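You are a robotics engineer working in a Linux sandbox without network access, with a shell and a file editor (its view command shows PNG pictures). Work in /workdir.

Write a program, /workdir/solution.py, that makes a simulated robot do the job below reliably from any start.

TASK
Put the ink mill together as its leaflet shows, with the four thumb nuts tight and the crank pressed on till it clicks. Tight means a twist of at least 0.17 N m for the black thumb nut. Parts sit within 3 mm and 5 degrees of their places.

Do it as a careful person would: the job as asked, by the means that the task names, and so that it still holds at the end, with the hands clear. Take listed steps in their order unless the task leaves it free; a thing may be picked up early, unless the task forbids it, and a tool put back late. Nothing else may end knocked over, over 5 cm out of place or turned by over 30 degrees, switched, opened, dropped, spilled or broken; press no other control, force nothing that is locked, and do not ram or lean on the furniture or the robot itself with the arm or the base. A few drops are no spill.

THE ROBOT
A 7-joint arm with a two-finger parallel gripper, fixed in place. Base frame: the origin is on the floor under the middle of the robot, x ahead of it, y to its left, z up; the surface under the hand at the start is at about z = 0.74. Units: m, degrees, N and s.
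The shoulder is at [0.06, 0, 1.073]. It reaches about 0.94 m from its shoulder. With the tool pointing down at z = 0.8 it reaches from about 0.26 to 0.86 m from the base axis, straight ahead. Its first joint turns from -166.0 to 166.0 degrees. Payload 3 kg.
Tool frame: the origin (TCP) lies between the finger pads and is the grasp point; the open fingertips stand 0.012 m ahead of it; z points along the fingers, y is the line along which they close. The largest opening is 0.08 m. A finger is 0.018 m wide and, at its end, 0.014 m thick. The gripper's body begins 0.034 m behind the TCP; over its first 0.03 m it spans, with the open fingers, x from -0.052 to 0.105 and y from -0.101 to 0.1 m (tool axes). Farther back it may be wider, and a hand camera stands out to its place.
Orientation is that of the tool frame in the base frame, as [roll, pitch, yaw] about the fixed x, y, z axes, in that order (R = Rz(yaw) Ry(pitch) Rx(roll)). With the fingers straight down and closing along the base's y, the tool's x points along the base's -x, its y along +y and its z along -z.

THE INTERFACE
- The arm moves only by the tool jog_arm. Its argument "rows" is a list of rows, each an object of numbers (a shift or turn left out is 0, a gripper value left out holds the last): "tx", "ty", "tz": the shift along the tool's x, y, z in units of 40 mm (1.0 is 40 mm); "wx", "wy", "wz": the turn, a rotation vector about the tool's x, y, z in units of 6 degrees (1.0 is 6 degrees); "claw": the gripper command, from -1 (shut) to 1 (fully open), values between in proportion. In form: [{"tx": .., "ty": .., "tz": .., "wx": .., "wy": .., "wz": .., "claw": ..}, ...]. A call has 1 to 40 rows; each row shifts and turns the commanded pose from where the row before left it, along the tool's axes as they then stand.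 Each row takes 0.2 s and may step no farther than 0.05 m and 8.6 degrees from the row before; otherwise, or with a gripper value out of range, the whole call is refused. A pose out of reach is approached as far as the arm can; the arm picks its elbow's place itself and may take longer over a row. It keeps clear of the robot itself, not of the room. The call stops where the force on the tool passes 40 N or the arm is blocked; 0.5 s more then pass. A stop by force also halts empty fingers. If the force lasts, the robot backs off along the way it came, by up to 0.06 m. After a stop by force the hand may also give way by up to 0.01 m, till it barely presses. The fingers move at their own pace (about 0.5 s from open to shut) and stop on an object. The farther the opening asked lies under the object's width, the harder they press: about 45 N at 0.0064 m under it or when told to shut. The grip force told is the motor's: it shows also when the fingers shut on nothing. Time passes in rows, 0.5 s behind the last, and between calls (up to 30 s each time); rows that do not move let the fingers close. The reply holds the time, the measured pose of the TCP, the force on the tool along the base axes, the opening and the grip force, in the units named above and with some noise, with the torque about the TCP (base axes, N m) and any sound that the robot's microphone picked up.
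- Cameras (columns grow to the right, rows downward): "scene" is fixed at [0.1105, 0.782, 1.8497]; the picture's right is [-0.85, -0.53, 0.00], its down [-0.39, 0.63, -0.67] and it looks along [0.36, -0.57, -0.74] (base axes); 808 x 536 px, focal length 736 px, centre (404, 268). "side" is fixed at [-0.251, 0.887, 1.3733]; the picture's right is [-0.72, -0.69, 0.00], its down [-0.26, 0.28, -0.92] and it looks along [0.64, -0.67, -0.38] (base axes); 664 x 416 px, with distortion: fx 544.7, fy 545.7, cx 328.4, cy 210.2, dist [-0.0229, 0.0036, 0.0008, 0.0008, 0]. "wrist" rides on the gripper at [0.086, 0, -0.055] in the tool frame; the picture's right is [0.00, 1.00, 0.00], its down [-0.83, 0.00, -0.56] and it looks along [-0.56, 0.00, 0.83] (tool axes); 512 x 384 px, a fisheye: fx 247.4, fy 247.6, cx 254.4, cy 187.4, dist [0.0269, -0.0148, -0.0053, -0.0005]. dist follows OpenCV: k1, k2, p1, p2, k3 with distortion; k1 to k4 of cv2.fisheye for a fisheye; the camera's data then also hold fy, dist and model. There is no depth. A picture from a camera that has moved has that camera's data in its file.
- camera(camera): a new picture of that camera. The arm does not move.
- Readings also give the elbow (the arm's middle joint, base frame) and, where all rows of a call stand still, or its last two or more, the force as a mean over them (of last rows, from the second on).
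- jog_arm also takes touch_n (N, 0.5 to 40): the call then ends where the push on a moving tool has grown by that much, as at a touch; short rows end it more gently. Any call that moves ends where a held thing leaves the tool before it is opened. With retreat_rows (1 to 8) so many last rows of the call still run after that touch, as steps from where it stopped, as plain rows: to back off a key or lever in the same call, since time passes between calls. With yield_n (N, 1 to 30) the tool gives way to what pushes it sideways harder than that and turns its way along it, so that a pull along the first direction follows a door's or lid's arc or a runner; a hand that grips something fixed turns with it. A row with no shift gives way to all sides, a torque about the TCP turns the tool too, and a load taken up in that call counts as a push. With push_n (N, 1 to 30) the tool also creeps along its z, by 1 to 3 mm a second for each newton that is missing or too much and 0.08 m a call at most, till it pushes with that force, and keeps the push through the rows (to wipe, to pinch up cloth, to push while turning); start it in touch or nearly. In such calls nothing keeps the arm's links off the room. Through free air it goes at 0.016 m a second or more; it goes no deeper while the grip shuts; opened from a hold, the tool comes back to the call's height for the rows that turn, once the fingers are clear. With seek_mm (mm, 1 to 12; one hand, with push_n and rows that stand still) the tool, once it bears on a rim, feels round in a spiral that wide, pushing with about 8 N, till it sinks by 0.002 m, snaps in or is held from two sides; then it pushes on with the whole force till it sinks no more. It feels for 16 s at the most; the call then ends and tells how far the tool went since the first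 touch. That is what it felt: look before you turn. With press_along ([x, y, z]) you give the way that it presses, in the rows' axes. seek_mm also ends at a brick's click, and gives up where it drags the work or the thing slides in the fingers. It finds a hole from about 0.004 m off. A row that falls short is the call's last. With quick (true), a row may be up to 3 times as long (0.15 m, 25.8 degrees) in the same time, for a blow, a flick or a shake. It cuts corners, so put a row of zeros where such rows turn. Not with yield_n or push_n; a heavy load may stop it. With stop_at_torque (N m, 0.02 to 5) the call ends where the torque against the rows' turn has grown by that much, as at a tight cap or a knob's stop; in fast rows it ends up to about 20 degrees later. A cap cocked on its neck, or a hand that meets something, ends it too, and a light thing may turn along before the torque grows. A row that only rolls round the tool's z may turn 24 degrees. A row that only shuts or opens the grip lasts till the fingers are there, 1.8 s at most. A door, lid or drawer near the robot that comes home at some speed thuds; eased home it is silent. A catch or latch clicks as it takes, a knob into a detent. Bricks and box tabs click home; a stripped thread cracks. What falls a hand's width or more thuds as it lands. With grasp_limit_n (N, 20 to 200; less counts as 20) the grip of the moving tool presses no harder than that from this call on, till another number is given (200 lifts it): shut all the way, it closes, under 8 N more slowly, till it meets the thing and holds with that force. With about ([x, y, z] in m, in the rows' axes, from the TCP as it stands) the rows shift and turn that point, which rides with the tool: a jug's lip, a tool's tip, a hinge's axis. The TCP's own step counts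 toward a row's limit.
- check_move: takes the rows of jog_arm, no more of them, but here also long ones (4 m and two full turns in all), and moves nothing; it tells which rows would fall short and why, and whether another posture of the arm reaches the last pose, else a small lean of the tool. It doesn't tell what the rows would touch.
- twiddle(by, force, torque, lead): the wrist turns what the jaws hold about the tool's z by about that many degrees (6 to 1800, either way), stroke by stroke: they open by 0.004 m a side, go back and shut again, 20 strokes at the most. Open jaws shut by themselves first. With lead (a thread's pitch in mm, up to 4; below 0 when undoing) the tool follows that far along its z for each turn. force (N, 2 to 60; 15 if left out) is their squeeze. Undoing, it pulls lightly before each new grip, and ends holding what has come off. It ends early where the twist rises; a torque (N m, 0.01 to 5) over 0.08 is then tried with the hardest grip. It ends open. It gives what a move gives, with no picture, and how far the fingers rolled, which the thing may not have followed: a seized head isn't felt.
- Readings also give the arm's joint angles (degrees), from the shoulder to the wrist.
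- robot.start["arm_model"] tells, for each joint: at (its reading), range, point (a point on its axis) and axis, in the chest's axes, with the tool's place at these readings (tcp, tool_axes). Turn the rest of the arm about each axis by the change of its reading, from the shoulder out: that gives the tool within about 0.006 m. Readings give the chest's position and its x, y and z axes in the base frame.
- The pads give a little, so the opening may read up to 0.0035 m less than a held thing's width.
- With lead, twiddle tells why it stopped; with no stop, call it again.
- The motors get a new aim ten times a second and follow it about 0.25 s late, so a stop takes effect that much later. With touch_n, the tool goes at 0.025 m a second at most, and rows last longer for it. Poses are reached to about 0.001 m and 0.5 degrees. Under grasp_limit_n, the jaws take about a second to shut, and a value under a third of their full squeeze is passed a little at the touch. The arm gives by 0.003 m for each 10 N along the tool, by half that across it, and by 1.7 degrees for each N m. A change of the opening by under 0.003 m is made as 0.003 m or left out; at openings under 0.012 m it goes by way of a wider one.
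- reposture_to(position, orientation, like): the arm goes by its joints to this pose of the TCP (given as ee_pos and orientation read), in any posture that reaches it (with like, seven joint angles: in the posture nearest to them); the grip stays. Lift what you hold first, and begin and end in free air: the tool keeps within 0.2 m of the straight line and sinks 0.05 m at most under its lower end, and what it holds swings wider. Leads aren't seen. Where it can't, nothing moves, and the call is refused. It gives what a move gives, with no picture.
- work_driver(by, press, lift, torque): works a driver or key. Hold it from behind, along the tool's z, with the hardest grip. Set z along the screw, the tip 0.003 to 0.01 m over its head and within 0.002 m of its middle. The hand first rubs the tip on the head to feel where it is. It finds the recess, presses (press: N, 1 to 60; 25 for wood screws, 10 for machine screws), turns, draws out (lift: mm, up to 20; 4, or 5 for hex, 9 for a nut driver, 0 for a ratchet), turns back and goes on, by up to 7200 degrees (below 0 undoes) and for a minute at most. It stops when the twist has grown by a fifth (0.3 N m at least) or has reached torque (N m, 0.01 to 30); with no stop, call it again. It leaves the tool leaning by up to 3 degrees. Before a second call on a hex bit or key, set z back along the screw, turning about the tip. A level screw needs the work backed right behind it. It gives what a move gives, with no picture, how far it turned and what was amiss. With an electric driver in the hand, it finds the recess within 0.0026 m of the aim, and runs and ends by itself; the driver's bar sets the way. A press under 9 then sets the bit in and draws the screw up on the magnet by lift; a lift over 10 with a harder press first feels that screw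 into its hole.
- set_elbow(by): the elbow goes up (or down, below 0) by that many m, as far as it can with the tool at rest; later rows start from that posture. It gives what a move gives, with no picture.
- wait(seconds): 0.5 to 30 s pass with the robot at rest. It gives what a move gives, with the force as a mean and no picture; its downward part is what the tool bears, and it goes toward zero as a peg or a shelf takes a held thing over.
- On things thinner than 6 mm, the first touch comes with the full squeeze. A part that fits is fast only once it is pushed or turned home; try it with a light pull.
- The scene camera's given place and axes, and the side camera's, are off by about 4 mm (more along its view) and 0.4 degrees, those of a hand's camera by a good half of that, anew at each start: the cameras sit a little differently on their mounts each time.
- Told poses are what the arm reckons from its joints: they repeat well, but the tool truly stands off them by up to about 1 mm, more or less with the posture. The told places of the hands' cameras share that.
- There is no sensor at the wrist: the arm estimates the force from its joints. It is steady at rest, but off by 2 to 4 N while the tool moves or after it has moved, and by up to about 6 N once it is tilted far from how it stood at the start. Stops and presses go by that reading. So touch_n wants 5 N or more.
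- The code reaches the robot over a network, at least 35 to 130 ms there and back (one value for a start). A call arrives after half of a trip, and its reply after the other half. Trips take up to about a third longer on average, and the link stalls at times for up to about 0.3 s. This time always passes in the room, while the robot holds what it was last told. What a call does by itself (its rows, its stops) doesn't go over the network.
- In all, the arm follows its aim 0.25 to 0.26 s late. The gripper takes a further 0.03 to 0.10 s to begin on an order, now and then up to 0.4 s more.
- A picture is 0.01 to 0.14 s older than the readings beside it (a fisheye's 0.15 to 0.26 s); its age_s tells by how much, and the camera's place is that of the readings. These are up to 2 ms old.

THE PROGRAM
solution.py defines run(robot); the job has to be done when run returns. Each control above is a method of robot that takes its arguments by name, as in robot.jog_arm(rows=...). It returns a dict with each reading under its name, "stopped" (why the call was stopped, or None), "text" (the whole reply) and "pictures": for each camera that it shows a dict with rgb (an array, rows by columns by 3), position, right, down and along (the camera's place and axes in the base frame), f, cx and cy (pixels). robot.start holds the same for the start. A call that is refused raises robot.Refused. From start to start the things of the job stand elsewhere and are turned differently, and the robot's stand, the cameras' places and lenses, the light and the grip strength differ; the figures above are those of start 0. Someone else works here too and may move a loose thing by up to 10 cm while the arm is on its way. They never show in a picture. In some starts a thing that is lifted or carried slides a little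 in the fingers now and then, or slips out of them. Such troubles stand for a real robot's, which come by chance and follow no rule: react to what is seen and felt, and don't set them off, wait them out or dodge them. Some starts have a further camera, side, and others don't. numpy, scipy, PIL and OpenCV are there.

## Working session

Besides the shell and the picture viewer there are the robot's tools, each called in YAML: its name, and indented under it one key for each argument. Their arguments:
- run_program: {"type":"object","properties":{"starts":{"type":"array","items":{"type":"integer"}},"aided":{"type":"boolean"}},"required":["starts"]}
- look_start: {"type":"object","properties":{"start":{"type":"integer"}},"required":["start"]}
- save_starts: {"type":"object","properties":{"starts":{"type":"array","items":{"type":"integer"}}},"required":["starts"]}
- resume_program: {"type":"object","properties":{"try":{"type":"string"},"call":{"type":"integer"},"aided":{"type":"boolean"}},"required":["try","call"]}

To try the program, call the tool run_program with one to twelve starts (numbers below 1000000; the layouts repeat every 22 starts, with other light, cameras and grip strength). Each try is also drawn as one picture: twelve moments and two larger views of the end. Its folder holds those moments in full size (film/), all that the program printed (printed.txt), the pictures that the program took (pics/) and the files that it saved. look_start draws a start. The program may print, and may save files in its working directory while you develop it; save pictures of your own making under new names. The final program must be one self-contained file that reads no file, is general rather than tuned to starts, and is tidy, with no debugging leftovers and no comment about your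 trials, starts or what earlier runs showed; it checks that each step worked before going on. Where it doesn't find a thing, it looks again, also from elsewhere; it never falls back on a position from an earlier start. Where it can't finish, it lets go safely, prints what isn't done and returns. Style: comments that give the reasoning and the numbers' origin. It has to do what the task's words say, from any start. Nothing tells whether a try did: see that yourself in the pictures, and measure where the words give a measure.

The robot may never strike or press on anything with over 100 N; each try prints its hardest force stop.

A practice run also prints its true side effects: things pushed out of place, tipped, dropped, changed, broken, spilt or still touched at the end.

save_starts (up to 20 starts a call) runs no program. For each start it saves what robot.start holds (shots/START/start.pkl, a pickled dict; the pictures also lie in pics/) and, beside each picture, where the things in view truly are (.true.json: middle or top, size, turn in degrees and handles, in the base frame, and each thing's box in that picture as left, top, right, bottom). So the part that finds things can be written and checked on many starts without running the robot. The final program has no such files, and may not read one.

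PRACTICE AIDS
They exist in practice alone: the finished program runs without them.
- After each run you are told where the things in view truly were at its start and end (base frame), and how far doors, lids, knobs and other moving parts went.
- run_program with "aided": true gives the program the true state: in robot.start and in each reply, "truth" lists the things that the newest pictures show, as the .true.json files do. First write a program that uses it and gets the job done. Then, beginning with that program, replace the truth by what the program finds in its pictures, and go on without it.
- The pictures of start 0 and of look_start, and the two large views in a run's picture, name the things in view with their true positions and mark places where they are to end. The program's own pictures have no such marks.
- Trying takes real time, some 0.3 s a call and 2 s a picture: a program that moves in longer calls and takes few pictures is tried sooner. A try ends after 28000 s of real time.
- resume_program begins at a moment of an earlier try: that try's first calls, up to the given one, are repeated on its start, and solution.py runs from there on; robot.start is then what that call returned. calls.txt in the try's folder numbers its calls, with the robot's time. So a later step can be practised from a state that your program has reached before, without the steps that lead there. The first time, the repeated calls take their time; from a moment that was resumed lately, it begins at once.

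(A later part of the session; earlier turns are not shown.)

```bash
cd /workdir && cat dev/p4_arm.py dev/p2_shapes.py
```

```text
# ---------------------------------------------------------------- the arm

DOWN = pose(R=np.diag([-1.0, 1.0, -1.0]))  # fingers down, camera on the side of -x
FINGERTIP = 0.012  # beyond the TCP
FLANGE_TO_TCP, WRIST_OFFSET = 0.21, 0.088  # from the arm model's joint axes
UPPER_ARM, FOREARM = 0.3266, 0.3928  # shoulder to elbow to wrist
FOREARM_RADIUS = 0.075  # from the fixed cameras' pictures, with some air
LONGEST = 0.7145  # of the two together, with the elbow still bent the right way
TOUCH = 6  # N; the force reading is off by up to 4 N in motion


def posture(T):
    """The elbow and the wrist's centre, and the angles of joints 6 and 7, with the tool at T.

    This is the posture of longest reach: elbow up, wrist on the shoulder's side.
    """
    axis = T[:3, 2]
    top = T[:3, 3] - FLANGE_TO_TCP * axis
    toward = unit(SHOULDER - top - ((SHOULDER - top) @ axis) * axis)
    wrist = top + WRIST_OFFSET * toward
    reach = np.linalg.norm(wrist - SHOULDER)
    out = (wrist - SHOULDER) / reach
    along = np.clip((UPPER_ARM ** 2 - FOREARM ** 2 + reach ** 2) / (2 * reach), -UPPER_ARM, UPPER_ARM)
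    elbow = (SHOULDER + along * out
             + np.sqrt(UPPER_ARM ** 2 - along ** 2) * unit((axis @ out) * out - axis))
    forearm = unit(wrist - elbow)
    bend = np.degrees(np.arctan2(-forearm @ toward, forearm @ axis))
    roll = np.degrees(np.arctan2(-toward @ T[:3, 1], toward @ T[:3, 0]))
    return elbow, wrist, bend, (roll + 225) % 360 - 225


def polar(T):
    """A pose as distance, bearing and height from the shoulder, lean (two numbers) and spin."""
    bearing = heading(T[:3, 3] - SHOULDER)
    R = (turn(EZ, -bearing) @ T)[:3, :3]
    lean = unit(np.cross(-EZ, R[:, 2])) * angle(-EZ, R[:, 2])
    spin = heading(-(Rotation.from_rotvec(-lean, degrees=True).apply(R[:, 0])))
    return np.array([np.linalg.norm((T[:3, 3] - SHOULDER)[:2]), bearing, T[2, 3], *lean[:2],
                     (spin + 135) % 360 - 135])


def from_polar(x):
    lean = pose(R=Rotation.from_rotvec((x[3], x[4], 0), degrees=True).as_matrix())
    return (shift(*SHOULDER[:2], x[2]) @ turn(EZ, x[1]) @ shift(x[0]) @ lean
            @ turn(EZ, x[5]) @ DOWN)


def straight(A, B, step, degrees=7.0):
    """Poses on the straight way from A (left out) to B."""
    distance, turned = gap(A, B)
    n = max(1, int(np.ceil(max(distance / step, turned / degrees))))
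    x = numbers(inv(A) @ B)
    return [A @ motion(x * k / n) for k in range(1, n + 1)]


def curved(*stops):
    """Poses on the way through polar stops (the first left out), within a row's limits each."""
    poses = []
    for x, y in zip(stops, stops[1:]):
        change = np.abs(y - x)
        far = np.linalg.norm([change[0], max(x[0], y[0]) * np.radians(change[1]), change[2]])
        turned = abs(y[1] + y[5] - x[1] - x[5]) + np.hypot(*change[3:5]) + 0.8 * change[1]
        n = int(np.ceil(max(far / 0.035, turned / 7.5) - 0.01))
        poses += [from_polar(x + (y - x) * (k + 1) / n) for k in range(n)]
    return poses


def within_reach(T, slack=0):
    """Whether the arm gets there with room left in its elbow and its last two joints.

    A slack of 1 loosens the limits a little, one of -1 tightens them.
    """
    _, wrist, bend, roll = posture(T)
    return (0.21 - 0.02 * slack < np.linalg.norm(wrist - SHOULDER) < LONGEST + 0.002 * slack
            and -5 < bend < 160 and abs(roll + 45) < 147 + 10 * slack)


def eased(x):
    """A polar pose, drawn in or stood up by as little as the arm needs to get there."""
    for share, pull in itertools.product((1, 0.8, 0.6, 0.4), np.arange(0, 0.05, 0.005)):
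        y = x * (1, 1, 1, share, share, 1) - (pull, 0, 0, 0, 0, 0)
        if within_reach(from_polar(y)):
            return y
    return x


class Arm:
    """The robot's controls in terms of poses. `T` is the tool's measured pose."""

    def __init__(self, robot):
        self.robot, self.clicks = robot, 0
        self.read(robot.start)

    def read(self, reply):
        self.T = pose(reply["ee_pos"],
                      Rotation.from_euler("xyz", reply["orientation"], degrees=True).as_matrix())
        self.force = np.array(reply["contact_force"])  #DEV
        self.twist = -np.array(reply["wrist_torque"]) @ self.T[:3, 2]  # against a clockwise roll
        self.width, self.elbow = reply["width"], reply["elbow"]
        self.stopped, self.text = reply["stopped"], reply["text"]
        self.clicks += "snap" in self.text or "click" in self.text

    def follow(self, poses, opening=None, **options):
        """Moves through the poses, one a row. Tells whether it came to the last.

        Rows are counted from the measured pose, so the arm's lag never adds up.
        """
        rows = []
        for before, after in zip([self.T, *poses], poses):
            x = numbers(inv(before) @ after)
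            rows.append(dict(zip(("tx", "ty", "tz", "wx", "wy", "wz"),
                                 map(float, np.r_[x[:3] / 0.04, np.degrees(x[3:]) / 6]))))
        if opening is not None:
            rows[0]["claw"] = float(np.clip(opening / 0.04 - 1, -1, 1))
        for first in range(0, len(rows), 40):
            self.read(self.robot.jog_arm(rows=rows[first:first + 40], **options))
            if self.stopped or "out of reach" in self.text:
                return False
        return True

    def move(self, T, step=0.02, **options):
        """Goes straight to T and rests a moment, so that a picture would be a fresh one."""
        return self.follow([*straight(self.T, T, step), T], **options)

    def swing(self, distance, bearing, height, spin=0):
        """Takes the open hand, fingers down, to a polar pose: up first, or down last."""
        here, there = polar(self.T), np.array([distance, bearing, TABLE_Z + height, 0, 0, spin])
        corner = np.r_[(here if here[2] < there[2] else there)[:2], max(here[2], there[2]), there[3:]]
        self.raise_elbow()
        self.follow([*curved(here, corner, there), from_polar(there)], 0.08)

    def feel(self, T, step=0.004, touch=TOUCH):
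        """Goes straight to T unless it touches something. Tells whether the way was free."""
        return self.follow(straight(self.T, T, step), touch_n=touch)

    def settle(self, T, tolerance=0.5 * MM, degrees=0.4):
        """Nudges the tool to T: the joints stick, so it goes in jumps of up to 1 mm."""
        for gain in (0.9, 0.7, 0.6, 0.5):
            miss = numbers(inv(self.T) @ T)
            if np.linalg.norm(miss[:3]) < tolerance and np.degrees(np.linalg.norm(miss[3:])) < degrees:
                return
            self.move(self.T @ motion(gain * miss))

    def roll(self, degrees, step=20.0):
        """Turns the tool about its own axis, clockwise as seen from behind it."""
        n = max(1, int(np.ceil(abs(degrees) / step)))
        self.read(self.robot.jog_arm(rows=[{"wz": float(degrees) / n / 6}] * n))

    def press(self, way, force, **options):
        """Pushes that way (base axes) for a second."""
        along = [float(a) for a in way @ self.T[:3, :3]]
        self.read(self.robot.jog_arm(rows=[{}] * 5, push_n=force, press_along=along, **options))

    def grip(self, opening):
        if not self.follow([self.T], opening=opening):  # a jolt halts the fingers
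            self.follow([self.T], opening=opening)

    def raise_elbow(self):
        """Left to itself the elbow drifts sideways, till a joint of the shoulder is at its end."""
        if np.linalg.norm(self.elbow - posture(self.T)[0]) > 0.08:
            self.read(self.robot.set_elbow(by=0.3))
            note("elbow", np.linalg.norm(self.elbow - posture(self.T)[0]))  #DEV

    def untangle(self):
        """Takes a fresh posture, so high up that the swing meets nothing."""
        _, bearing, _, *turned = polar(self.T)
        self.move(raised(self.T, 0.04))
        self.move(from_polar((0.55, bearing, TABLE_Z + 0.38, *turned)), 0.03)
        T = from_polar((0.55, bearing, TABLE_Z + 0.38, 0, 0, 0))
        try:
            self.read(self.robot.reposture_to(
                position=T[:3, 3].tolist(), like=[float(bearing), 0, 0, 105, 0, 70, -45],
                orientation=Rotation.from_matrix(T[:3, :3]).as_euler("xyz", degrees=True).tolist()))
        except self.robot.Refused:
            self.raise_elbow()


# ---------------------------------------------------------------- the mill
# Measures are in mm, taken from close pictures of the parts. The mill's axes:
# x from the dish to the back, y toward the gears, z up; the origin lies on the
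# table amid the four studs. Each part is drawn turned as it sits in the mill.

WALL_Y, STUD_X, PITCH = 54, 66, 37  # the walls' middles, the studs, slot to slot
BASE_TOP, SLOT_FLOOR, WALL_TOP, STUD_TOP = 12, 46, 68, 89
AXLE_Z, BAR_HEIGHT, GUARD_Y = 61.7, 12, 78
BAR_TOP = WALL_TOP + BAR_HEIGHT
SIDES = (-1, 1)


def span(side, a, b):
    return sorted((side * a, side * b))


def frame_shape():
    s = Shape(2.0, "green")
    base, floor, top = BASE_TOP - 2, SLOT_FLOOR - 1, WALL_TOP - 1  # rounded edges look lower
    s.box((-81.5, 81.5), (-65.6, 91.3), (0, base))
    for k in SIDES:
        wall = span(k, WALL_Y - 3.9, WALL_Y + 3.9)
        s.box((-57.4, 57.4), wall, (base, floor))
        for j in SIDES:
            s.box(span(j, 9.4, PITCH - 9.4), wall, (floor, top))
            s.box(span(j, PITCH + 9.4, 57.4), wall, (floor, top))
            s.box(span(j, 57.4, 74.6), span(k, WALL_Y - 6.7, WALL_Y + 6.7), (base, top))
    s.colour = None
    for k in SIDES:
        s.rod((k * STUD_X, GUARD_Y, base), (k * STUD_X, GUARD_Y, 30.5), 2, rims=(1,))
        for j in SIDES:
            s.rod((j * STUD_X, k * WALL_Y, top), (j * STUD_X, k * WALL_Y, STUD_TOP - 1), 2.9)
            s.arc((j * 75, k * 30, 11.2), EX, EY, 3.8)  # the heads of the screws in the base
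    return s.done()


def dish_shape():
    s = Shape(1.5, "blue")
    for s.lip, x, y, r, z in ((1, 26.9, 39.5, 8.6, 15.2), (-1, 24.3, 36.9, 5.8, 14.8),
                              (-1, 26.5, 39, 7.9, 1.8)):
        for j in SIDES:
            s.line((j * x, r - y, z), (j * x, y - r, z))
            s.line((r - x, j * y, z), (x - r, j * y, z))
            for k in SIDES:
                s.arc((j * (x - r), k * (y - r), z), j * EX, k * EY, r, 0, 90)
    s.hull([(j * (x - a), k * (y - b), z) for j in SIDES for k in SIDES
            for x, y, z in ((26.9, 39.5, 14.8), (26.2, 38.7, 0))
            for a, b in ((0, 8), (2.4, 2.4), (8, 0))])
    return s.done()


def block_shape():
    s = Shape(1.0, "brass")
    s.box((-6.5, 6.5), (-7.4, 7.4), (0, 10.7), edges=False)
    for j in SIDES:
        s.box(span(j, 6.5, 8.7), (-7.4, 7.4), (1.4, 22))  # the lower edges are chamfered
        s.line((-6.5, j * 7.4, 0), (6.5, j * 7.4, 0))
        s.arc((0, j * 7.4, 16.3), EX, EZ, 5.3, 180, 360)
        for k in SIDES:
            s.box(span(j, 8.7, 12.9), span(k, 4.4, 7.4), (0.9, 22))
    return s.done()


def roller_shape(drive):
    s = Shape(1.5, "dull" if drive else "white")
    s.rod((0, -27.5, 0), (0, 27.5, 0), 18.2)
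    s.colour = "brown"
    s.rod((0, 72.2, 0), (0, 80.2, 0), 18.4)
    s.colour = None
    s.rod((0, -68, 0), (0, 72.2, 0), 4.9, rims=(0,))
    for k in SIDES:
        s.rod((0, k * 42.1, 0), (0, k * 44.6, 0), 8)
    if drive:
        s.rod((0, -83, 0), (0, -68, 0), 3.8, rims=(0,))
    return s.done()


def bar_shape():
    s = Shape(2.0, "shiny")
    s.box((-75, 75), (-6.8, 6.8), (0, BAR_HEIGHT + 0.2))
    s.colour, s.spacing = None, 0.7 * MM  # only the pins and the holes tell which side is up
    for k in SIDES:
        s.arc((k * STUD_X, 0, BAR_HEIGHT + 0.2), EX, EY, 3.45)
        s.rod((k * PITCH / 2, 0, BAR_HEIGHT), (k * PITCH / 2, 0, 22), 2.3, rims=(0,))
    return s.done()


def nut_shape():
    s = Shape(1.0, "black")
    s.rod((0, 0, 6), (0, 0, 16), 11.7)
    s.arc((0, 0, 16), EX, EY, 3.3)
    s.colour = "brass"
    s.rod((0, 0, 0), (0, 0, 6), 6, rims=(0,))
    return s.done()


def hopper_shape():
    s = Shape(1.5, "copper")
    s.box((-12.9, 12.9), (-60.8, 60.8), (0, 2.8))
    s.rod((0, 0, 2.8), (0, 0, 21.5), 9.8, 21.9, rims=())
    s.rod((0, 0, 21.5), (0, 0, 35.5), 21.9, rims=())
    for k in SIDES:
        s.arc((0, k * WALL_Y, 2.8), EX, EY, 2.9)
    for s.lip, r, z in ((0, 20.2, 35.9), (1, 22.1, 35.6)):
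        s.arc((0, 0, z), EX, EY, r)
    return s.done()


def guard_shape():
    s = Shape(2.0, "red")
    s.box((-59.5, 59.5), (-7.9, 7.9), (71.5, 75))
    s.box((-59.5, 59.5), (5.2, 7.9), (24.3, 71.5))
    for k in SIDES:
        s.box(span(k, 59.5, 72.9), (-7.9, 7.9), (0, 75))
    return s.done()


def crank_shape():
    """The origin is the mouth of the bore."""
    s = Shape(1.0, "brown")
    s.rod((0, -5.5, -39.6), (0, -34.6, -39.6), 6.2, 7.7, rims=())
    s.rod((0, -34.6, -39.6), (0, -39.6, -39.6), 7.7, 5.5, rims=(1,))
    s.colour = "steel"
    s.rod((0, 0, 0), (0, -18.8, 0), 8.9)
    s.arc((0, 0, 0), EX, EZ, 4.5)
    s.box((-6.5, 6.5), (-5.5, 0), (-46.2, -7.5))
    return s.done()


def leaflet_shape():
    """An A3 card that leans back by 30 degrees; the origin is the middle of its foot."""
    s = Shape(8.0, "white")
    face = [(0, -210, 4), (0, 210, 4), (150, 210, 267), (150, -210, 267)]
    s.hull(face + [(x, k * 210, 0) for x in (0, 170) for k in SIDES])
    for i in range(4):
        s.line(face[i], face[i - 1])
    return s.done()


@functools.lru_cache(maxsize=None)
def hand_shape(opening, whole=True):
    """The hand in the tool's axes, or only as much of it as its own camera sees.

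    The measures are the task's, filled in from the fixed cameras' pictures.
    """
    s, pad = Shape(), opening / MM / 2
    for k in SIDES:
        s.box((-9, 9), span(k, pad, pad + 14.5), (-7, 12), edges=False)
        s.hull([(j * x, k * (pad + y), z) for j in SIDES for x, y, z in (
            (9, 5, -7), (9, 14.5, -7), (10.5, 26, -23), (10.5, 26, -36), (10.5, 8, -36))])
    s.hull([(j * x, k * y, z) for j in SIDES for k in SIDES
            for x, y, z in ((19, 103, -35), (22, 103, -100), (32 if whole else 22, 15, -100))])
    if whole:
        s.box((-53, -20), (-18, 18), (-82, -42), edges=False)
        s.hull([(x, k * 17, z) for k in SIDES  # the camera on its bracket
                for x, z in ((20, -85), (20, -98), (90, -82), (110, -63), (95, -43), (74, -58))])
        s.box((-46, 46), (-100, 100), (-145, -100), edges=False)
        s.rod((0, 0, -145), (0, 0, -300), 58, rims=())
    return s.done()
```

```bash
cd /workdir && cat dev/p5_plan.py
```

```text
# ---------------------------------------------------------------- planning

RELEASE = 3 * MM  # how far each finger backs off a seated part
TALLEST = 0.135  # the finished mill (115 mm) and some air
HOVER = 0.055  # over a grip: the fingertips clear the part and the camera is near it
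LINE_UP = 18  # mm before its narrow fit, where a part stops to be looked at: room for a slide

# Plans are weighed by cost. One point is 7 mm less room than the 10 mm that
# are wanted, or 10 degrees of skew, or 33 degrees of lean.
DETOUR = 5.0  # taking a part twice

# Manners of gripping: by how many degrees the line of closing is turned and
# tilted off the part's own, and by how many mm the hand stays back. The bolder
# ones are for the rim of the arm's reach, and are only tried above a cost.
SQUARE = [(0, 0, 0)]
SKEWED = [(0, 0, 7), (0, 0, 11), *sorted({
    (k * twist, j * tilt, 0) for j in SIDES for k in SIDES for twist, tilt in (
        (0, 8), (0, 16), (0, 24), (0, 32), (15, 0), (15, 12), (15, 24), (30, 0), (30, 12))})]
SHALLOW = [(twist, tilt, 7) for twist in range(-30, 31, 6) for tilt in range(-28, 29, 4)]
MANNERS = ((SQUARE, 0), (SKEWED, 3.5), (SHALLOW, 2 * DETOUR))


@dataclasses.dataclass(eq=False)
class Part:
    kind: Kind
    T: np.ndarray
    mark: float = 1.0
    known: bool = True  # there is no doubt what it is and which way round it lies
    studied: bool = False  # it has been looked at from close by
    surveyed: bool = False  # so has what stands round it
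    fitted: bool = False  # it is in the mill, or isn't to be moved at all
    jams: int = 0  # how often it wouldn't go in with its present grip
    faults: int = 0  # how often it was seen to sit badly in the mill
    detours: int = 0  # how often it was put down, upright, for a new grip
    failed: list = dataclasses.field(default_factory=list)  # grips that didn't work


@dataclasses.dataclass(eq=False)
class Seat:
    """A part's place in the mill's axes, and how it goes in."""
    kind: Kind
    at: tuple  # mm
    entry: float  # mm before that place, where the narrow fit begins
    turns: tuple = (pose(), turn(EZ, 180))  # the turns of the part that are all the same
    way: tuple = (0, 0, -1)
    short: float = 0.0  # mm before that place, where the fingers have to let go
    proud: float = 0.0  # mm before that place, from where it is screwed or clicked home
    tilt: float = 21.0  # the most that the tool may lean there

    def poses(self, frame):
        return [frame @ pose(np.array(self.at) * MM) @ R for R in self.turns]

    def before(self, frame, mm):
        """The shift from the seat to so many mm before it."""
        return pose(-mm * MM * frame[:3, :3] @ self.way)


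@dataclasses.dataclass
class Plan:
    part: Part
    cost: float
    grip: np.ndarray  # the tool's pose at the part
    width: float
    opening: float
    in_hand: np.ndarray  # the part's pose in the tool's axes, once the jaws have squared it
    goal: np.ndarray = None  # the part's pose when it is let go
    rest: np.ndarray = None  # where it then lies on the table; None if the goal is its seat


def leaflet_steps():
    """The seats in the order of the leaflet. The nuts are done up crosswise."""
    rolls = tuple(turn(EY, a) for a in range(-40, 41, 10))
    spins = tuple(turn(EZ, a) for a in range(0, 360, 30))
    return [
        # Lower down a wall hides the dish from the camera; the fingers meet the ribs round it.
        Seat(DISH, (-PITCH, 0, BASE_TOP), 22, short=0.5),
        *[Seat(BLOCK, (x, k * WALL_Y, SLOT_FLOOR), WALL_TOP - SLOT_FLOOR)
          for k in SIDES for x in (PITCH, 0, -PITCH)],
        *[Seat(ROLLER, (x, 0, AXLE_Z), 14, rolls) for x in (PITCH, -PITCH)],
        Seat(DRIVE, (0, 0, AXLE_Z), 14, rolls),
        Seat(BAR, (0, -WALL_Y, WALL_TOP), STUD_TOP - WALL_TOP),
        Seat(BAR, (0, WALL_Y, WALL_TOP), STUD_TOP - WALL_TOP, short=10.5),  # a finger meets the gears
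        *[Seat(NUT, (j * STUD_X, k * WALL_Y, BAR_TOP), STUD_TOP - BAR_TOP, spins, proud=7, tilt=4)
          for j, k in ((-1, -1), (1, 1), (1, -1), (-1, 1))],
        Seat(HOPPER, (PITCH / 2, 0, BAR_TOP), 10),
        Seat(GUARD, (0, GUARD_Y, BASE_TOP), 20, (pose(),), short=10),  # a finger meets the bar
        Seat(CRANK, (0, -68, AXLE_Z), 15, (ON_END, inv(ON_END), pose()), way=(0, 1, 0), proud=7),
    ]


def cheapest(plans):
    return min(filter(None, plans), key=lambda plan: plan.cost, default=None)


def on_pads(kind, in_hand, depth, slope):
    """Whether both pads lie that deep on skin that slopes toward the hand by less than `slope`."""
    skin, normals = apply(in_hand, kind.skin), kind.normals @ in_hand[:3, :3].T
    facing = normals[(np.abs(skin[:, 0]) < 0.009) & (skin[:, 2] < FINGERTIP - depth)
                     & (normals[:, 2] > -slope), 1]
    return np.any(facing > 0.6) and np.any(facing < -0.6)


def releases(plan):
    """Ways to let a held part go over the table: the cost, its pose then, and its pose at rest.

    Near the table the hand can't lean far. So a part that is being stood up
    may be let go a little early and a little high, to topple the rest of the way.
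    """
    kind, y, hand = plan.part.kind, plan.grip[:3, 1], hand_shape(plan.opening).corners
    level = unit(y * (1, 1, 0))
    held = turn(cross(y, level), angle(y, level)) @ plan.grip @ plan.in_hand
    for low, below, above in kind.rests_about(held, level):
        rest = kind.on_table(turn(level, low) @ held)
        if min(below, above) < 4 or angle((rest @ inv(plan.in_hand))[:3, 2], -EZ) > 95:
            continue
        for early in range(-35, 36, 5):
            if -0.75 * below <= early <= 0.75 * above:
                goal = kind.on_table(about(apply(rest, kind.centre), turn(level, early)) @ rest)
                T = goal @ inv(plan.in_hand)
                lean, least = angle(T[:3, 2], -EZ), TABLE_Z + np.where(hand[:, 2] < 0, 5, 0.5) * MM
                drop = max(0, np.max(least - apply(T, hand)[:, 2]))
                if drop < 0.01 and lean < 61:
                    cost = 0.11 * kind.tilt(rest) + 0.004 * early ** 2 + 0.3 * drop / MM + 0.01 * lean
                    yield cost, raised(goal, drop), rest


class Bench:
    """What is known to stand on the table, and the ways of the hand between it."""

    def __init__(self, frame, leaflet):
        self.frame, self.leaflet = Part(FRAME, frame, fitted=True), Part(LEAFLET, leaflet, fitted=True)
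        self.parts = [self.frame, self.leaflet]
        # Cells of 1 cm that may hold something unknown, such as the neighbour's
        # things. A cell is struck out once the table has been seen through it.
        cells = np.mgrid[-0.7:0.7:0.01, -0.7:0.7:0.01, 0.008:0.13:0.01].reshape(3, -1).T
        cells = apply(frame, cells)
        self.cells = cells[np.linalg.norm(cells[:, :2] - SHOULDER[:2], axis=1) < 1.0]
        self.doubted = np.zeros(len(self.cells), bool)  # it was seen, and not clear
        self.excused = np.zeros(len(self.cells), bool)  # it was seen against a known thing

    def cover(self, but=None):
        return [(p.kind.shape, p.T) for p in self.parts if p is not but]

    def loose(self, kind=None, known=None):
        """The parts that aren't fitted yet, the likeliest first."""
        return sorted((p for p in self.parts if not p.fitted
                       and kind in (None, p.kind) and known in (None, p.known)), key=lambda p: -p.mark)

    def on_mill(self, part):
        """Whether some of the part lies over the frame's base."""
        points = apply(inv(self.frame.T) @ part.T, part.kind.points) * (1, 1, 0)
        return FRAME.shape.depth(points + (0, 0, MM)).max() > 0

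    def carve(self, view):
        grid = view.grid(4)
        known = covered(view, view.on_level(grid.reshape(-1, 2), TABLE_Z), self.cover(), 5 * MM)
        known = cv2.resize(np.float32(known).reshape(grid.shape[:2]), tuple(view.size)) > 0
        clear = cv2.erode(np.uint8(colour_maps(view)["table"]), np.ones((2, 2), np.uint8)) > 0
        pixels = view.project(self.cells)
        seen = view.inside(pixels) & shows(view, "open", pixels)
        u, v = np.clip(np.rint(pixels).astype(int), 0, view.size - 1).T
        keep = ~(seen & clear[v, u] & ~known[v, u])
        self.cells, self.doubted = self.cells[keep], (self.doubted | seen)[keep]
        self.excused = (self.excused | seen & known[v, u])[keep]

    def room(self, T, opening, but=None):
        """How far the hand at T keeps from the table and from the known things."""
        hand, back = hand_shape(round(opening, 3)), inv(T)
        elbow, wrist = posture(T)[:2]
        low = apply(T, hand.corners)[:, 2] - TABLE_Z
        # The fingertips have to come near the table; the rest should keep off it.
        least = min(low[hand.corners[:, 2] < 0].min() - 3 * MM, wrist[2] - TABLE_Z - FOREARM_RADIUS)
        for part in self.parts:
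            middle = apply(part.T, part.kind.middle)
            if part is but or np.linalg.norm(middle - T[:3, 3]) > part.kind.radius + 0.35:
                continue
            points = apply(part.T, part.kind.points[::4 if part is self.leaflet else 1])
            points = points[points[:, 2] > TABLE_Z + low.min() - 0.015]
            if len(points):
                way = unit(elbow - wrist)
                off = points - wrist - np.outer(np.maximum((points - wrist) @ way, 0), way)
                away = min(-hand.depth(apply(back, points)).max(),
                           np.sqrt((off * off).sum(1).min()) - FOREARM_RADIUS)
                least = min(least, away - 5 * MM * (part is self.leaflet))  # its top is seen from afar only
        return least

    def hits(self, T, opening):
        """How many of the cells that may hold something unknown lie in the hand at T."""
        cells = self.cells[self.doubted & ~self.excused]
        cells = cells[np.abs(cells - T[:3, 3]).max(1) < 0.2]
        return np.sum(hand_shape(round(opening, 3)).depth(apply(inv(T), cells)) > -3 * MM)

    def cost(self, T, opening, but=None, least=1.5 * MM):
        """What speaks against having the hand at T; infinite where it can't be there.

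        A few doubtful cells may be shadows, but 15 of them are worth a detour,
        and fewer once a grip on this part has failed.
        """
        if not within_reach(T) or (room := self.room(T, opening, but)) < least:
            return np.inf
        hits = self.hits(T, opening) * (1 + len(but.failed if but else ()))
        return 0.15 * max(0, 10 - room / MM) + 0.5 * hits ** 0.85 + 0.5 * (not within_reach(T, -1))

    def grip(self, part, hold, T, back):
        """The grip on a hold with the tool turned as in T and drawn back by so many mm, or None."""
        kind, (at, axis, width) = part.kind, hold
        at, line, y = apply(part.T, at), part.T[:3, :3] @ axis, T[:3, 1]
        line = line * np.sign(line @ y)
        skew, level = angle(line, y), abs(y[2]) < 0.01
        if skew > 41:
            return None
        squared = about(at, turn(cross(line, y), skew)) @ part.T
        # A leaning fingertip reaches lower with its corner, so the hand stays higher.
        higher = level * (FINGERTIP * (-T[2, 2] - 1) + 0.009 * abs(T[2, 0]))
        T = raised(pose(at, T[:3, :3]), higher) @ shift(z=-back * MM)
        if (not all(within_reach(raised(T, up)) for up in (0.01, HOVER))
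                or any(alike(T, B, 0.015, 15) for B in part.failed)):
            return None
        skin = apply(inv(T) @ part.T, kind.skin)
        between = skin[(np.abs(skin[:, 0]) < 0.01) & (skin[:, 2] < FINGERTIP)
                       & (np.abs(skin[:, 1]) < width / 2 + 0.012), 1]
        needed = width if skew < 1 else 2 * np.abs(between).max(initial=width / 2)
        for play in (7 * MM, 4 * MM, 2.5 * MM):
            opening = round(min(max(needed + 2 * play, 0.013), 0.08), 3)
            hand, depth = hand_shape(opening), min(3 * MM, width)
            low = apply(T, hand.corners[hand.corners[:, 2] > 0])[:, 2].min()
            grip = T @ shift(z=max(TABLE_Z + 2 * MM - low, 0) / T[2, 2])
            lying, in_hand = inv(grip) @ part.T, inv(grip) @ squared
            # A round thing that is held above its middle would be squeezed out.
            if not (on_pads(kind, lying, depth, 1) and on_pads(kind, in_hand, depth, 0.1)):
                continue
            # The dish's shape is solid, so a finger inside its thin wall isn't tested.
            if width > 3 * MM and hand.depth(apply(lying, kind.points)).max() > -MM:
                continue
            cost = self.cost(grip, opening, part) + 0.1 * (7 - play / MM)
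            if cost < np.inf:
                if level and skew > 3 and any(overlap(kind, squared, *c, 0) for c in self.cover(part)):
                    return None
                cost += 0.03 * angle(T[:3, 2], -EZ) + 0.1 * skew + 0.2 * back
                return Plan(part, cost, grip, width, opening, in_hand)
        return None

    def grips(self, part, manner):
        """The ways to take a part where it lies.

        The hand may always lean about the line of closing. With a skew that
        line is also turned or tilted, and the part gives way as the jaws shut.
        """
        found = []
        for rank, hold in enumerate(part.kind.holds):
            line = part.T[:3, :3] @ hold[1]
            if abs(line[2]) > 0.75:
                continue
            all_round = part.kind in (NUT, HOPPER) and not hold[0][:2].any() and abs(part.T[2, 2]) > 0.9
            for side, (twist, tilt, back), lean in itertools.product(SIDES, manner, range(-60, 61, 10)):
                if twist and all_round:
                    continue
                y = apply(turn(EZ, twist), unit(side * line * (1, 1, 0)))
                T = turn(y, lean) @ pose(R=np.array([cross(y, -EZ), y, -EZ]).T) @ turn(EX, tilt)
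                if plan := self.grip(part, hold, T, back):
                    plan.cost += 0.3 * (rank > 0 and not all_round)
                    # Held at a slant, the hopper shows the camera only one of its holes.
                    plan.cost += part.kind is HOPPER and np.abs(hold[1]).max() < 0.99
                    found.append(plan)
        return found

    def direct(self, seat, grips):
        """The best grip that also suits the seat, or None."""
        best, frame = None, self.frame.T
        for plan, goal in itertools.product(grips, seat.poses(frame)):
            T = seat.before(frame, seat.short) @ goal @ inv(plan.in_hand)
            lean = angle(T[:3, 2], -EZ)
            cost = plan.cost + 0.06 * lean
            if lean > seat.tilt or plan.width < 0.01 or (best and cost >= best.cost):
                continue
            # A nut has to turn about the tool's axis, and the hand has most
            # room for that with its camera on the robot's side.
            if seat.kind is NUT and (np.hypot(*plan.in_hand[:2, 3]) > 2.5 * MM or abs(polar(T)[5]) > 31):
                continue
            if seat.kind is CRANK and np.linalg.norm(plan.in_hand[:3, 3]) > 0.03:
                continue  # only a hold on the hub pushes it straight
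            cost += max(self.cost(seat.before(frame, mm) @ T, plan.width + 2 * RELEASE, plan.part, MM / 2)
                        for mm in (0, seat.entry + LINE_UP - seat.short))
            if cost < (best.cost if best else np.inf):
                best = dataclasses.replace(plan, cost=cost, goal=goal, rest=None)
        return best

    def free_spots(self, part):
        """Places on bare table at a handy distance, the roomiest first."""
        bearing = heading(self.frame.T[:3, 3] - SHOULDER)
        spots = np.array([from_polar((r, bearing + a, TABLE_Z, 0, 0, 0))[:3, 3]
                          for r in np.arange(0.40, 0.73, 0.02) for a in range(-40, 41, 2)])
        taken = [apply(p.T, p.kind.points[::5]) for p in self.parts if p is not part]
        taken = np.concatenate([*taken, self.cells[self.cells[:, 2] < TABLE_Z + 0.01]])
        free = cKDTree(taken[:, :2]).query(spots[:, :2])[0] - part.kind.radius
        # The hand reaches 0.11 m sideways, from 4 cm up.
        roomy = cKDTree(taken[taken[:, 2] > TABLE_Z + 0.04, :2]).query(spots[:, :2])[0] - 0.08
        merit = (np.minimum(np.minimum(free, roomy), 0.05)
                 - 0.03 * np.linalg.norm(spots - part.T[:3, 3], axis=1))
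        return [spots[k] for k in np.argsort(-merit) if free[k] > 0.01][:24:6]

    def aside(self, seat, grips):
        """The best way to put a part down on a free spot, upright or nearer to it; or None.

        If it can, it is left turned as in its seat, so that the next grip suits both.
        """
        if not grips:
            return None
        best, part = None, grips[0].part
        ways = sorted(((plan.cost + cost + DETOUR * (1 + part.detours), plan, goal, rest)
                       for plan in grips for cost, goal, rest in releases(plan)), key=lambda w: w[0])
        wanted = [T[:3, :3] for T in seat.poses(self.frame.T)] if seat.kind is part.kind else []
        for (least, plan, goal, rest), spot, yaw in itertools.product(
                ways[:60], self.free_spots(part), range(0, 360, 30)):
            if best and least >= best.cost:
                break
            there = shift(*spot[:2]) @ turn(EZ, yaw) @ shift(*-apply(rest, part.kind.middle)[:2])
            goal, rest = there @ goal, there @ rest
            cost = least + 0.001 * min(yaw, 360 - yaw) + 0.25 * min(
                (3 - np.sum(R * rest[:3, :3]) for R in wanted), default=0)
            if not best or cost < best.cost:
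                cost += self.cost(goal @ inv(plan.in_hand), plan.opening, part)
                if cost < (best.cost if best else np.inf):
                    best = dataclasses.replace(plan, cost=cost, goal=goal, rest=rest)
        return best

    def plan(self, parts, seat, near=None):
        """Takes one of the parts straight to the seat if that is handy, else to a better place first.

        Grips `near` the given one are preferred, so that the hand doesn't waver.
        """
        best = None
        for manner, above in MANNERS:
            if best and best.cost < above:
                break
            grips = [self.grips(part, manner) for part in parts]
            for plan in itertools.chain(*grips):
                plan.cost += near is not None and not alike(plan.grip, near, 0.015, 12)
            fitting = [plan for plan in itertools.chain(*grips) if plan.part.kind is seat.kind]
            best = cheapest([best, self.direct(seat, sorted(fitting, key=lambda plan: plan.cost))])
            if not best or best.cost > DETOUR:
                best = cheapest([best, *(self.aside(seat, some) for some in grips)])
        return best

    def make_way(self, part, seat):
        """A plan to move a neighbour that keeps the hand from the part, or None."""
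        plans = []
        for other in self.loose(known=True):
            apart = np.linalg.norm((other.T - part.T)[:2, 3]) - other.kind.radius - part.kind.radius
            if other is not part and apart < 0.08:
                self.parts.remove(other)
                freed = self.grips(part, SQUARE) or self.grips(part, SKEWED)
                self.parts.append(other)
                if freed:
                    plans.append(self.plan([other], seat))
        return cheapest(plans)

    def above(self, T, spins):
        """Free poses 0.21 m over a place, or as near to it as the arm gets: one for each spin."""
        far, bearing = polar(T)[:2]
        for spin in spins:
            for pull in (0, 0.05, 0.1, 0.15):
                T = from_polar((np.clip(far, 0.32, 0.77) - pull, bearing, TABLE_Z + 0.21, 0, 0, spin))
                if self.cost(T, 0.08, least=0.01) < np.inf:
                    yield T
                    break

    def overlooks(self, spin):
        """Free poses for views of the whole work area, which overlap by about half."""
        for x, y in ((0, 0), (0, 1), (-1, 1), (-1, 0), (-1, -1), (0, -1)):
            yield from self.above(self.frame.T @ shift(0.25 * x - 0.02, 0.27 * y), [spin])

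    def viewpoints(self, part):
        """Free poses from which the camera sees a part close up: broadside, and then at a slant."""
        x, y, _ = apply(part.T, part.kind.middle)
        top = apply(part.T, part.kind.shape.corners)[:, 2].max()
        for turns in ((90, 270), (30, 150, 210, 330)):
            stops = []
            for a, up, pull in itertools.product(turns, (0.05, 0.09, 0.14), np.arange(0, 0.25, 0.04)):
                T = shift(x, y, top + up) @ turn(EZ, heading(part.T[:3, 0]) + a) @ shift(-0.035) @ DOWN
                T = from_polar(polar(T) - (pull, 0, 0, 0, 0, 0))
                stops.append((self.cost(T, 0.08, least=0.01) + 20 * (up + pull), T))
            cost, T = min(stops, key=lambda stop: stop[0])
            if cost < np.inf:
                yield T

    def route(self, A, B, opening, held=None):
        """Rows from A to B: up, across in an arc round the robot, and down; or None.

        The way is drawn in toward the robot or raised till it has room. `held` is a plan.
        """
        load = apply(held.in_hand, held.part.kind.shape.corners) if held else np.zeros((1, 3))
        hang = max(FINGERTIP, *(np.max(T[2, 3] - apply(T, load)[:, 2]) for T in (A, B)))
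        a, b, best = polar(A), polar(B), None
        tries = [(0, 0)] if alike(A, B, 0.03, 20) else []
        tries += [(TABLE_Z + TALLEST + hang + more, pull)
                  for more in (0, 0.06) for pull in (0, 0.06, 0.12, 0.2)]
        for height, pull in tries:
            stops = []
            if height:
                tops = [eased(np.r_[x[:2], max(height, min(a[2], b[2])), x[3:]]) for x in (a, b)]
                inner = [np.r_[max(x[0] - pull, min(x[0], 0.4)), x[1:]] for x in tops]
                stops = [tops[0], *inner, tops[1]]
            poses = curved(a, *stops, b)
            room = 0.012
            for T in poses[:-1]:
                if T[2, 3] > height - MM:
                    room = min(room, self.room(T, opening, held and held.part),
                               -LEAFLET.shape.depth(apply(inv(self.leaflet.T) @ T, load)).max(),
                               1 if within_reach(T, 1) else -1)
            if not best or room > best[0]:
                best = room, poses
            if room >= 0.012:
                break
        return [*best[1], B] if best[0] > 0 else None
```

```bash
cd /workdir && sed -n 1,290p dev/p6_job.py
```

```text
# ---------------------------------------------------------------- the job

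WORK_AREA = 0.5  # round the frame; the neighbour's things stand beyond it
OVERHEAD = 0.32  # over the table: the hand is clear of the leaflet, the tallest thing
ROUND = (-90, 0, 90, 180)  # spins of the hand that take its camera round a place
TRIES = 16  # for one seat; standing a fallen part up may take several
SEATED = 2.3 * MM  # the 3 mm that the task allows, less what a picture is good to
TIGHT = 0.17  # N m, by the task
PRESS = 30  # N: the most that a push fit takes, by the task
LEAD, THREAD = 1.0 * MM, 6 * 360  # a nut sinks 1 mm a turn and has 6 mm to go

# More spreads for `fit`.
AS_TAKEN = (1.5 * MM, 0.5 * MM, 1 * MM, 0.005, 0.005, 0.01)  # in the tool's axes
SLID = (5 * MM, 0.5 * MM, 5 * MM, 0.015, 0.2, 0.02)  # the pads fix all but three freedoms
NEARLY_THERE = (2 * MM, 2 * MM, 1.5 * MM, 0.003, 0.003, 0.005)  # the arm's own errors
IN_SEAT = (1 * MM, 1 * MM, 3 * MM, 0.03, 0.03, 0.03)  # in the mill's axes
ON_AXLE = (1.5 * MM, 3 * MM, 1.5 * MM, 0.03, 0.3, 0.03)


class Trouble(Exception):
    """A step didn't work."""


class Job:
    def __init__(self, robot):
        self.robot, self.arm = robot, Arm(robot)
        self.camera = inv(self.arm.T) @ View(robot.start["pictures"]["wrist"]).told
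        self.mount, self.tint, self.bench = pose(), None, None
        self.hold = None  # the plan by which a part is held
        self.hold_width, self.as_taken = 0.0, None  # the jaws' width and the part's pose in them at first

    # ------------------------------------------------------------ looking and going

    def view(self, picture):
        view = View(picture, self.mount, self.tint)
        view.tool = view.told @ inv(self.camera)
        view.cover = [(hand_shape(round(self.arm.width, 3), False), view.tool)]
        return view

    def picture(self, camera="wrist"):
        return self.robot.camera(camera=camera)["pictures"][camera]

    def look(self):
        return self.view(self.picture())

    def look_from(self, stops):
        """Views from those of the poses that the empty hand can get to."""
        views = []
        for T in stops:
            with contextlib.suppress(Trouble):
                self.go(T, 0.08)
                views.append(self.look())
        return views

    def go(self, T, opening=None):
        """Takes the hand to T, over and round everything on the table."""
        arm = self.arm
        for _ in range(2):
            if not alike(arm.T, T, 0.03, 20):
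                arm.raise_elbow()
            width = max(arm.width, opening or 0)
            if (poses := self.bench.route(arm.T, T, width, self.hold)) is None:
                raise Trouble("there is no free way for the hand")
            wary = {"touch_n": 2 * TOUCH} if self.bench.hits(T, width) > 5 else {}
            arrived = arm.follow(poses, opening, **wary)
            self.check_grip()
            if arrived or alike(arm.T, T, 5 * MM, 3):
                return
            if "left the tool" not in arm.text:
                arm.untangle()
        raise Trouble("the arm was stopped on its way")

    # ------------------------------------------------------------ finding the parts

    def overviews(self):
        """Pictures of the whole table: those of the start, then new ones."""
        yield View(self.robot.start["pictures"]["scene"])
        yield self.view(self.robot.start["pictures"]["wrist"])
        for bearing in (0, -30, 30, -55, 55):
            self.arm.swing(0.45, bearing, OVERHEAD)
            yield self.look()
            yield View(self.picture("scene"))

    def locate(self):
        """Finds the frame and the leaflet, calibrates the hand's camera and finds the parts."""
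        for view in self.overviews():
            for _, _, frame in detect([FRAME], [view], [])[:1]:
                self.arm.swing(*polar(frame @ DOWN)[:2], OVERHEAD)
                if pictures := self.circle():
                    wide = self.look_from(self.bench.overlooks(0))
                    self.tint = np.median([table_tint(v) for v in wide], axis=0)
                    self.take_stock([self.view(p) for p in pictures] + wide)
                    return self.bench.carve(View(self.robot.start["pictures"]["scene"]))
        raise Trouble("the frame and its leaflet aren't to be seen")

    def circle(self):
        """Pictures from four sides of the frame under the hand, if they show it and its leaflet."""
        for mark, _, frame in detect([FRAME], [self.look()], [])[:1]:
            note("from above", mark, polar(frame @ DOWN)[:2], polar(self.arm.T)[:2])  #DEV
            pictures = []
            for spin in ROUND:
                self.arm.swing(*polar(frame @ DOWN)[:2], 0.15, spin)
                pictures.append(self.picture())
            hands = [self.view(p).cover for p in pictures]
            # From afar the frame looks much the same when it is turned end for end.
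            turned = about(apply(frame, FRAME.middle), turn(EZ, 180)) @ frame
            mount, frame, support = max((calibrate(pictures, T, hands) for T in (frame, turned)),
                                        key=lambda found: found[2])
            note("calibrated", numbers(mount), support)  #DEV
            if support > 0.45:
                self.mount = mount
                leaflet, support = find_leaflet([self.view(p) for p in pictures], frame)
                note("leaflet", support, (inv(frame) @ leaflet)[:2, 3])  #DEV
                if support > 0.6:
                    self.bench = Bench(frame, leaflet)
                    return pictures
        return []

    def take_stock(self, views, fallen=False):
        """Strikes out loose parts that are gone from their places and looks for those that lack."""
        bench = self.bench
        for part in bench.loose():
            cover = bench.cover(part)
            sights = {v: part.kind.likeness(v, part.T, cover) for v in views
                      if np.linalg.norm(v.eye - part.T[:3, 3]) < 0.35}
            shares = {v: share for v, (share, seen) in sights.items() if seen > 0.6}
            # A long part that has been pushed along itself still shows in half of its old place.
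            if (max(shares.values(), default=1) < 0.7
                    and examine(part.kind, list(shares), part.T, cover)[1] < 0.6 * LIKELY):
                note("gone", part.kind.name, part.mark, list(shares.values()), apply(inv(bench.frame.T), part.T[:3, 3]))  #DEV
                bench.parts.remove(part)
        sure = [p for p in bench.parts if p.known or p.mark > SURE]
        lacking = [kind for kind, n in WANTED.items() if sum(p.kind is kind for p in sure) < n]
        for mark, kind, T in detect(lacking, views, [(p.kind.shape, p.T) for p in sure], fallen):
            note("found", kind.name, mark, apply(inv(bench.frame.T), T[:3, 3]), kind.tilt(T))  #DEV
            rivals = [p for p in bench.loose() if overlap(kind, T, p.kind.shape, p.T)]
            far = np.linalg.norm((T - bench.frame.T)[:2, 3]) > WORK_AREA
            if mark > max([SURE if far else LIKELY] + [p.mark for p in rivals]):
                # From above both sides of the guard look alike; only one has the gears' recess.
                known = mark > SURE and not fallen and kind is not GUARD
                bench.parts = [p for p in bench.parts if p not in rivals] + [Part(kind, T, mark, known)]
        for view in views:
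            bench.carve(view)

    def study(self, part):
        """Settles the doubt about a find by close views; a false one is struck out."""
        views, cover = self.look_from(self.bench.viewpoints(part)), self.bench.cover(part)
        part.T, part.mark = identify(part.kind, views, part.T, cover)
        for k, view in enumerate(views): sketch(f"study{k}", view, [(part.kind.shape, part.T)], cover)  #DEV
        note("studied", part.kind.name, part.mark, part.kind.tilt(part.T), part.T[2, :3])  #DEV
        part.studied, part.known = True, part.mark > 0.9 * SURE
        if part.mark < LIKELY:
            self.bench.parts.remove(part)

    def look_below(self):
        self.take_stock(self.look_from(self.bench.above(self.arm.T, [0])), fallen=True)

    def find(self, kind, number):
        """Sees to it that so many loose parts of a kind are known, if they can be found.

        It looks all over the table from three sides before it makes do with a doubtful one.
        """
        bench = self.bench

        def lacking():
            return max(0, number - len(bench.loose(kind, known=True)))

        for spin in (None, 0, 180, 90):
            if spin is not None and lacking():
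                self.take_stock(self.look_from(bench.overlooks(spin)), fallen=True)
            for part in [p for p in bench.loose(kind, known=False) if not p.studied][:3]:
                if lacking():
                    self.study(part)
        for part in bench.loose(kind, known=False)[:lacking()]:
            part.known = True

    def miss(self, part, why):
        """Gives up what was known of a part's place and looks for it anew."""
        note("MISS", why)  #DEV
        self.hold = None
        self.bench.parts.remove(part)
        number = len(self.bench.loose(part.kind, known=True)) + 1
        self.look_below()
        self.find(part.kind, number)
        raise Trouble(why)

    # ------------------------------------------------------------ taking a part

    def choose(self, seat):
        """A plan for the part that goes into the seat most easily, or for one that hems it in."""
        bench, kind = self.bench, seat.kind
        self.find(kind, 1)
        left = WANTED[kind] - sum(p.kind is kind and p.fitted for p in bench.parts)
        parts = bench.loose(kind, known=True)[:left]
        if not parts:
            raise Trouble("none is to be seen")
        # One that has fallen against the mill would be in the others' way.
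        plan = bench.plan([p for p in parts if bench.on_mill(p)], seat) or bench.plan(parts, seat)
        if plan and not plan.part.surveyed and (plan.cost > 0.7 * DETOUR or plan.part.failed):
            # What stands close by looks larger than it is, till it has been seen from all sides.
            plan.part.surveyed = True
            note("survey", plan.cost, bench.hits(plan.grip, plan.opening))  #DEV
            self.take_stock(self.look_from(bench.above(plan.part.T, ROUND)))
            return self.choose(seat)
        if plan := plan or bench.make_way(parts[0], seat):
            return plan
        self.miss(parts[0], "the hand can't get at it")  # a new look may show it otherwise

    def approach(self, seat, plan):
        """Hovers over the part and looks, till the planned grip is right under the hand."""
        part, studied = plan.part, False
        for _ in range(5):
            hover = raised(plan.grip, HOVER)
            self.go(hover, plan.opening)
            view, cover = self.look(), self.bench.cover(part)
            T, mark = examine(part.kind, [view], part.T, cover, WIDE)
            # Parallel edges can catch a fit, so it also starts a little nearer and farther.
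            ahead = 2.5 * MM * unit((T[:3, 3] - view.eye) * (1, 1, 0))
            T, mark = max((examine(part.kind, [view], pose(k * ahead) @ T, cover, (3, 2, 2))
                           for k in (0, -1, 1)), key=lambda found: found[1])
            note("close look", part.kind.name, mark, numbers(inv(part.T) @ T))  #DEV
            sketch("near", view, [(part.kind.shape, T)], cover)  #DEV
            if mark < 0.6 * LIKELY:
                self.miss(part, "it isn't where it was")
            clear = studied or mark > 0.9 * SURE and len(part.failed) % 2 == 0
            if mark > LIKELY:
                part.T, part.mark = T, mark
            if not clear:
                self.study(part)
                studied = True
            self.take_stock([view])
            plan = part in self.bench.parts and self.bench.plan([part], seat, near=plan.grip)
            if not plan:
                raise Trouble("the hand can't get at it")
            if clear and alike(raised(plan.grip, HOVER), hover, 0.013, 12):
                return plan
        raise Trouble("it can't be made out")

    def seize(self, plan):
        """Goes down from above a grip and shuts the jaws on the part."""
        arm = self.arm
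        note("take", plan.cost, plan.rest is None, plan.width, plan.opening, polar(plan.grip), "skew", gap(plan.grip @ plan.in_hand, plan.part.T)[1], plan.in_hand[:3, 3] / MM)  #DEV
        arm.move(raised(plan.grip, HOVER - 0.01), opening=plan.opening)
        blocked = not arm.feel(plan.grip, 0.005) and arm.T[2, 3] > plan.grip[2, 3] + 3 * MM
        if not blocked:
            arm.grip(0)
        note("gripped", arm.width, numbers(inv(plan.grip) @ arm.T))  #DEV
        # The pads give by up to 3.5 mm; a skewed part keeps the jaws a little wider.
        widest = max(plan.width + 3 * MM, plan.opening - 6 * MM)
        if blocked or not max(plan.width - 4 * MM, MM) < arm.width < widest:
            arm.grip(plan.opening)
            arm.move(raised(plan.grip, HOVER))
            raise Trouble("the fingers don't get hold of it")
        in_hand = inv(arm.T) @ plan.grip @ plan.in_hand
        in_hand[1, 3] = plan.in_hand[1, 3]  # the jaws have centred it
        self.hold = dataclasses.replace(plan, cost=0, grip=arm.T, in_hand=in_hand)
        self.hold_width, self.as_taken = arm.width, in_hand

    def check_grip(self):
        if self.hold and self.arm.width < max(self.hold_width - 6 * MM, 0.4 * self.hold_width):
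            self.miss(self.hold.part, "it slipped out of the fingers")

    def check_hold(self, view):
        """Measures how the part sits in the jaws, where it may have slid. Tells whether that is clear."""
        self.check_grip()
        part, cover = self.hold.part, self.bench.cover(self.hold.part)

        def tried(in_hand, spread, reaches):
            T, support = fit(part.kind.shape, [view], view.tool @ in_hand,
                             spread, reaches, cover, view.tool)
            # Colours count for little here: the part is in the hand's shadow.
            support *= min(1, 0.7 + 0.4 * part.kind.likeness(view, T, cover)[0])
            # A fit that lies in one of the pads, or not between them, has caught the wrong edges.
            outside = not on_pads(part.kind, inv(view.tool) @ T, 0, 1)
            aside = abs((inv(view.tool) @ T - self.as_taken)[1, 3])
            return support - 0.1 * max(0, aside / MM - 1.5) - 0.3 * outside, T

        mark, T = tried(self.hold.in_hand, AS_TAKEN, (4, 3, 2))
        if mark < 0.85:
            slides = [shift(x * MM, 0, z * MM) @ turn(EY, a) @ self.as_taken
                      for x in (0, -7, 7) for z in (0, 6, 12) for a in (0, -15, 15)]
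            if part.kind is HOPPER:  # its round rim can also roll between the pads
                slides += [self.hold.in_hand @ turn(EZ, a) for a in range(-16, 17, 4)]
            found = [tried(slide, SLID, (10, 6, 4, 3, 2)) for slide in (self.hold.in_hand, *slides)]
            # Of fits that are about as good, the one that has slid least is the likeliest.
            other, slid = max(found, key=lambda f: f[0] - 0.004 / MM * np.linalg.norm(
                (inv(view.tool) @ f[1] @ inv(self.as_taken))[:3, 3]))
            # More freedom always fits a little better. But after a jam a slide is to be expected.
```

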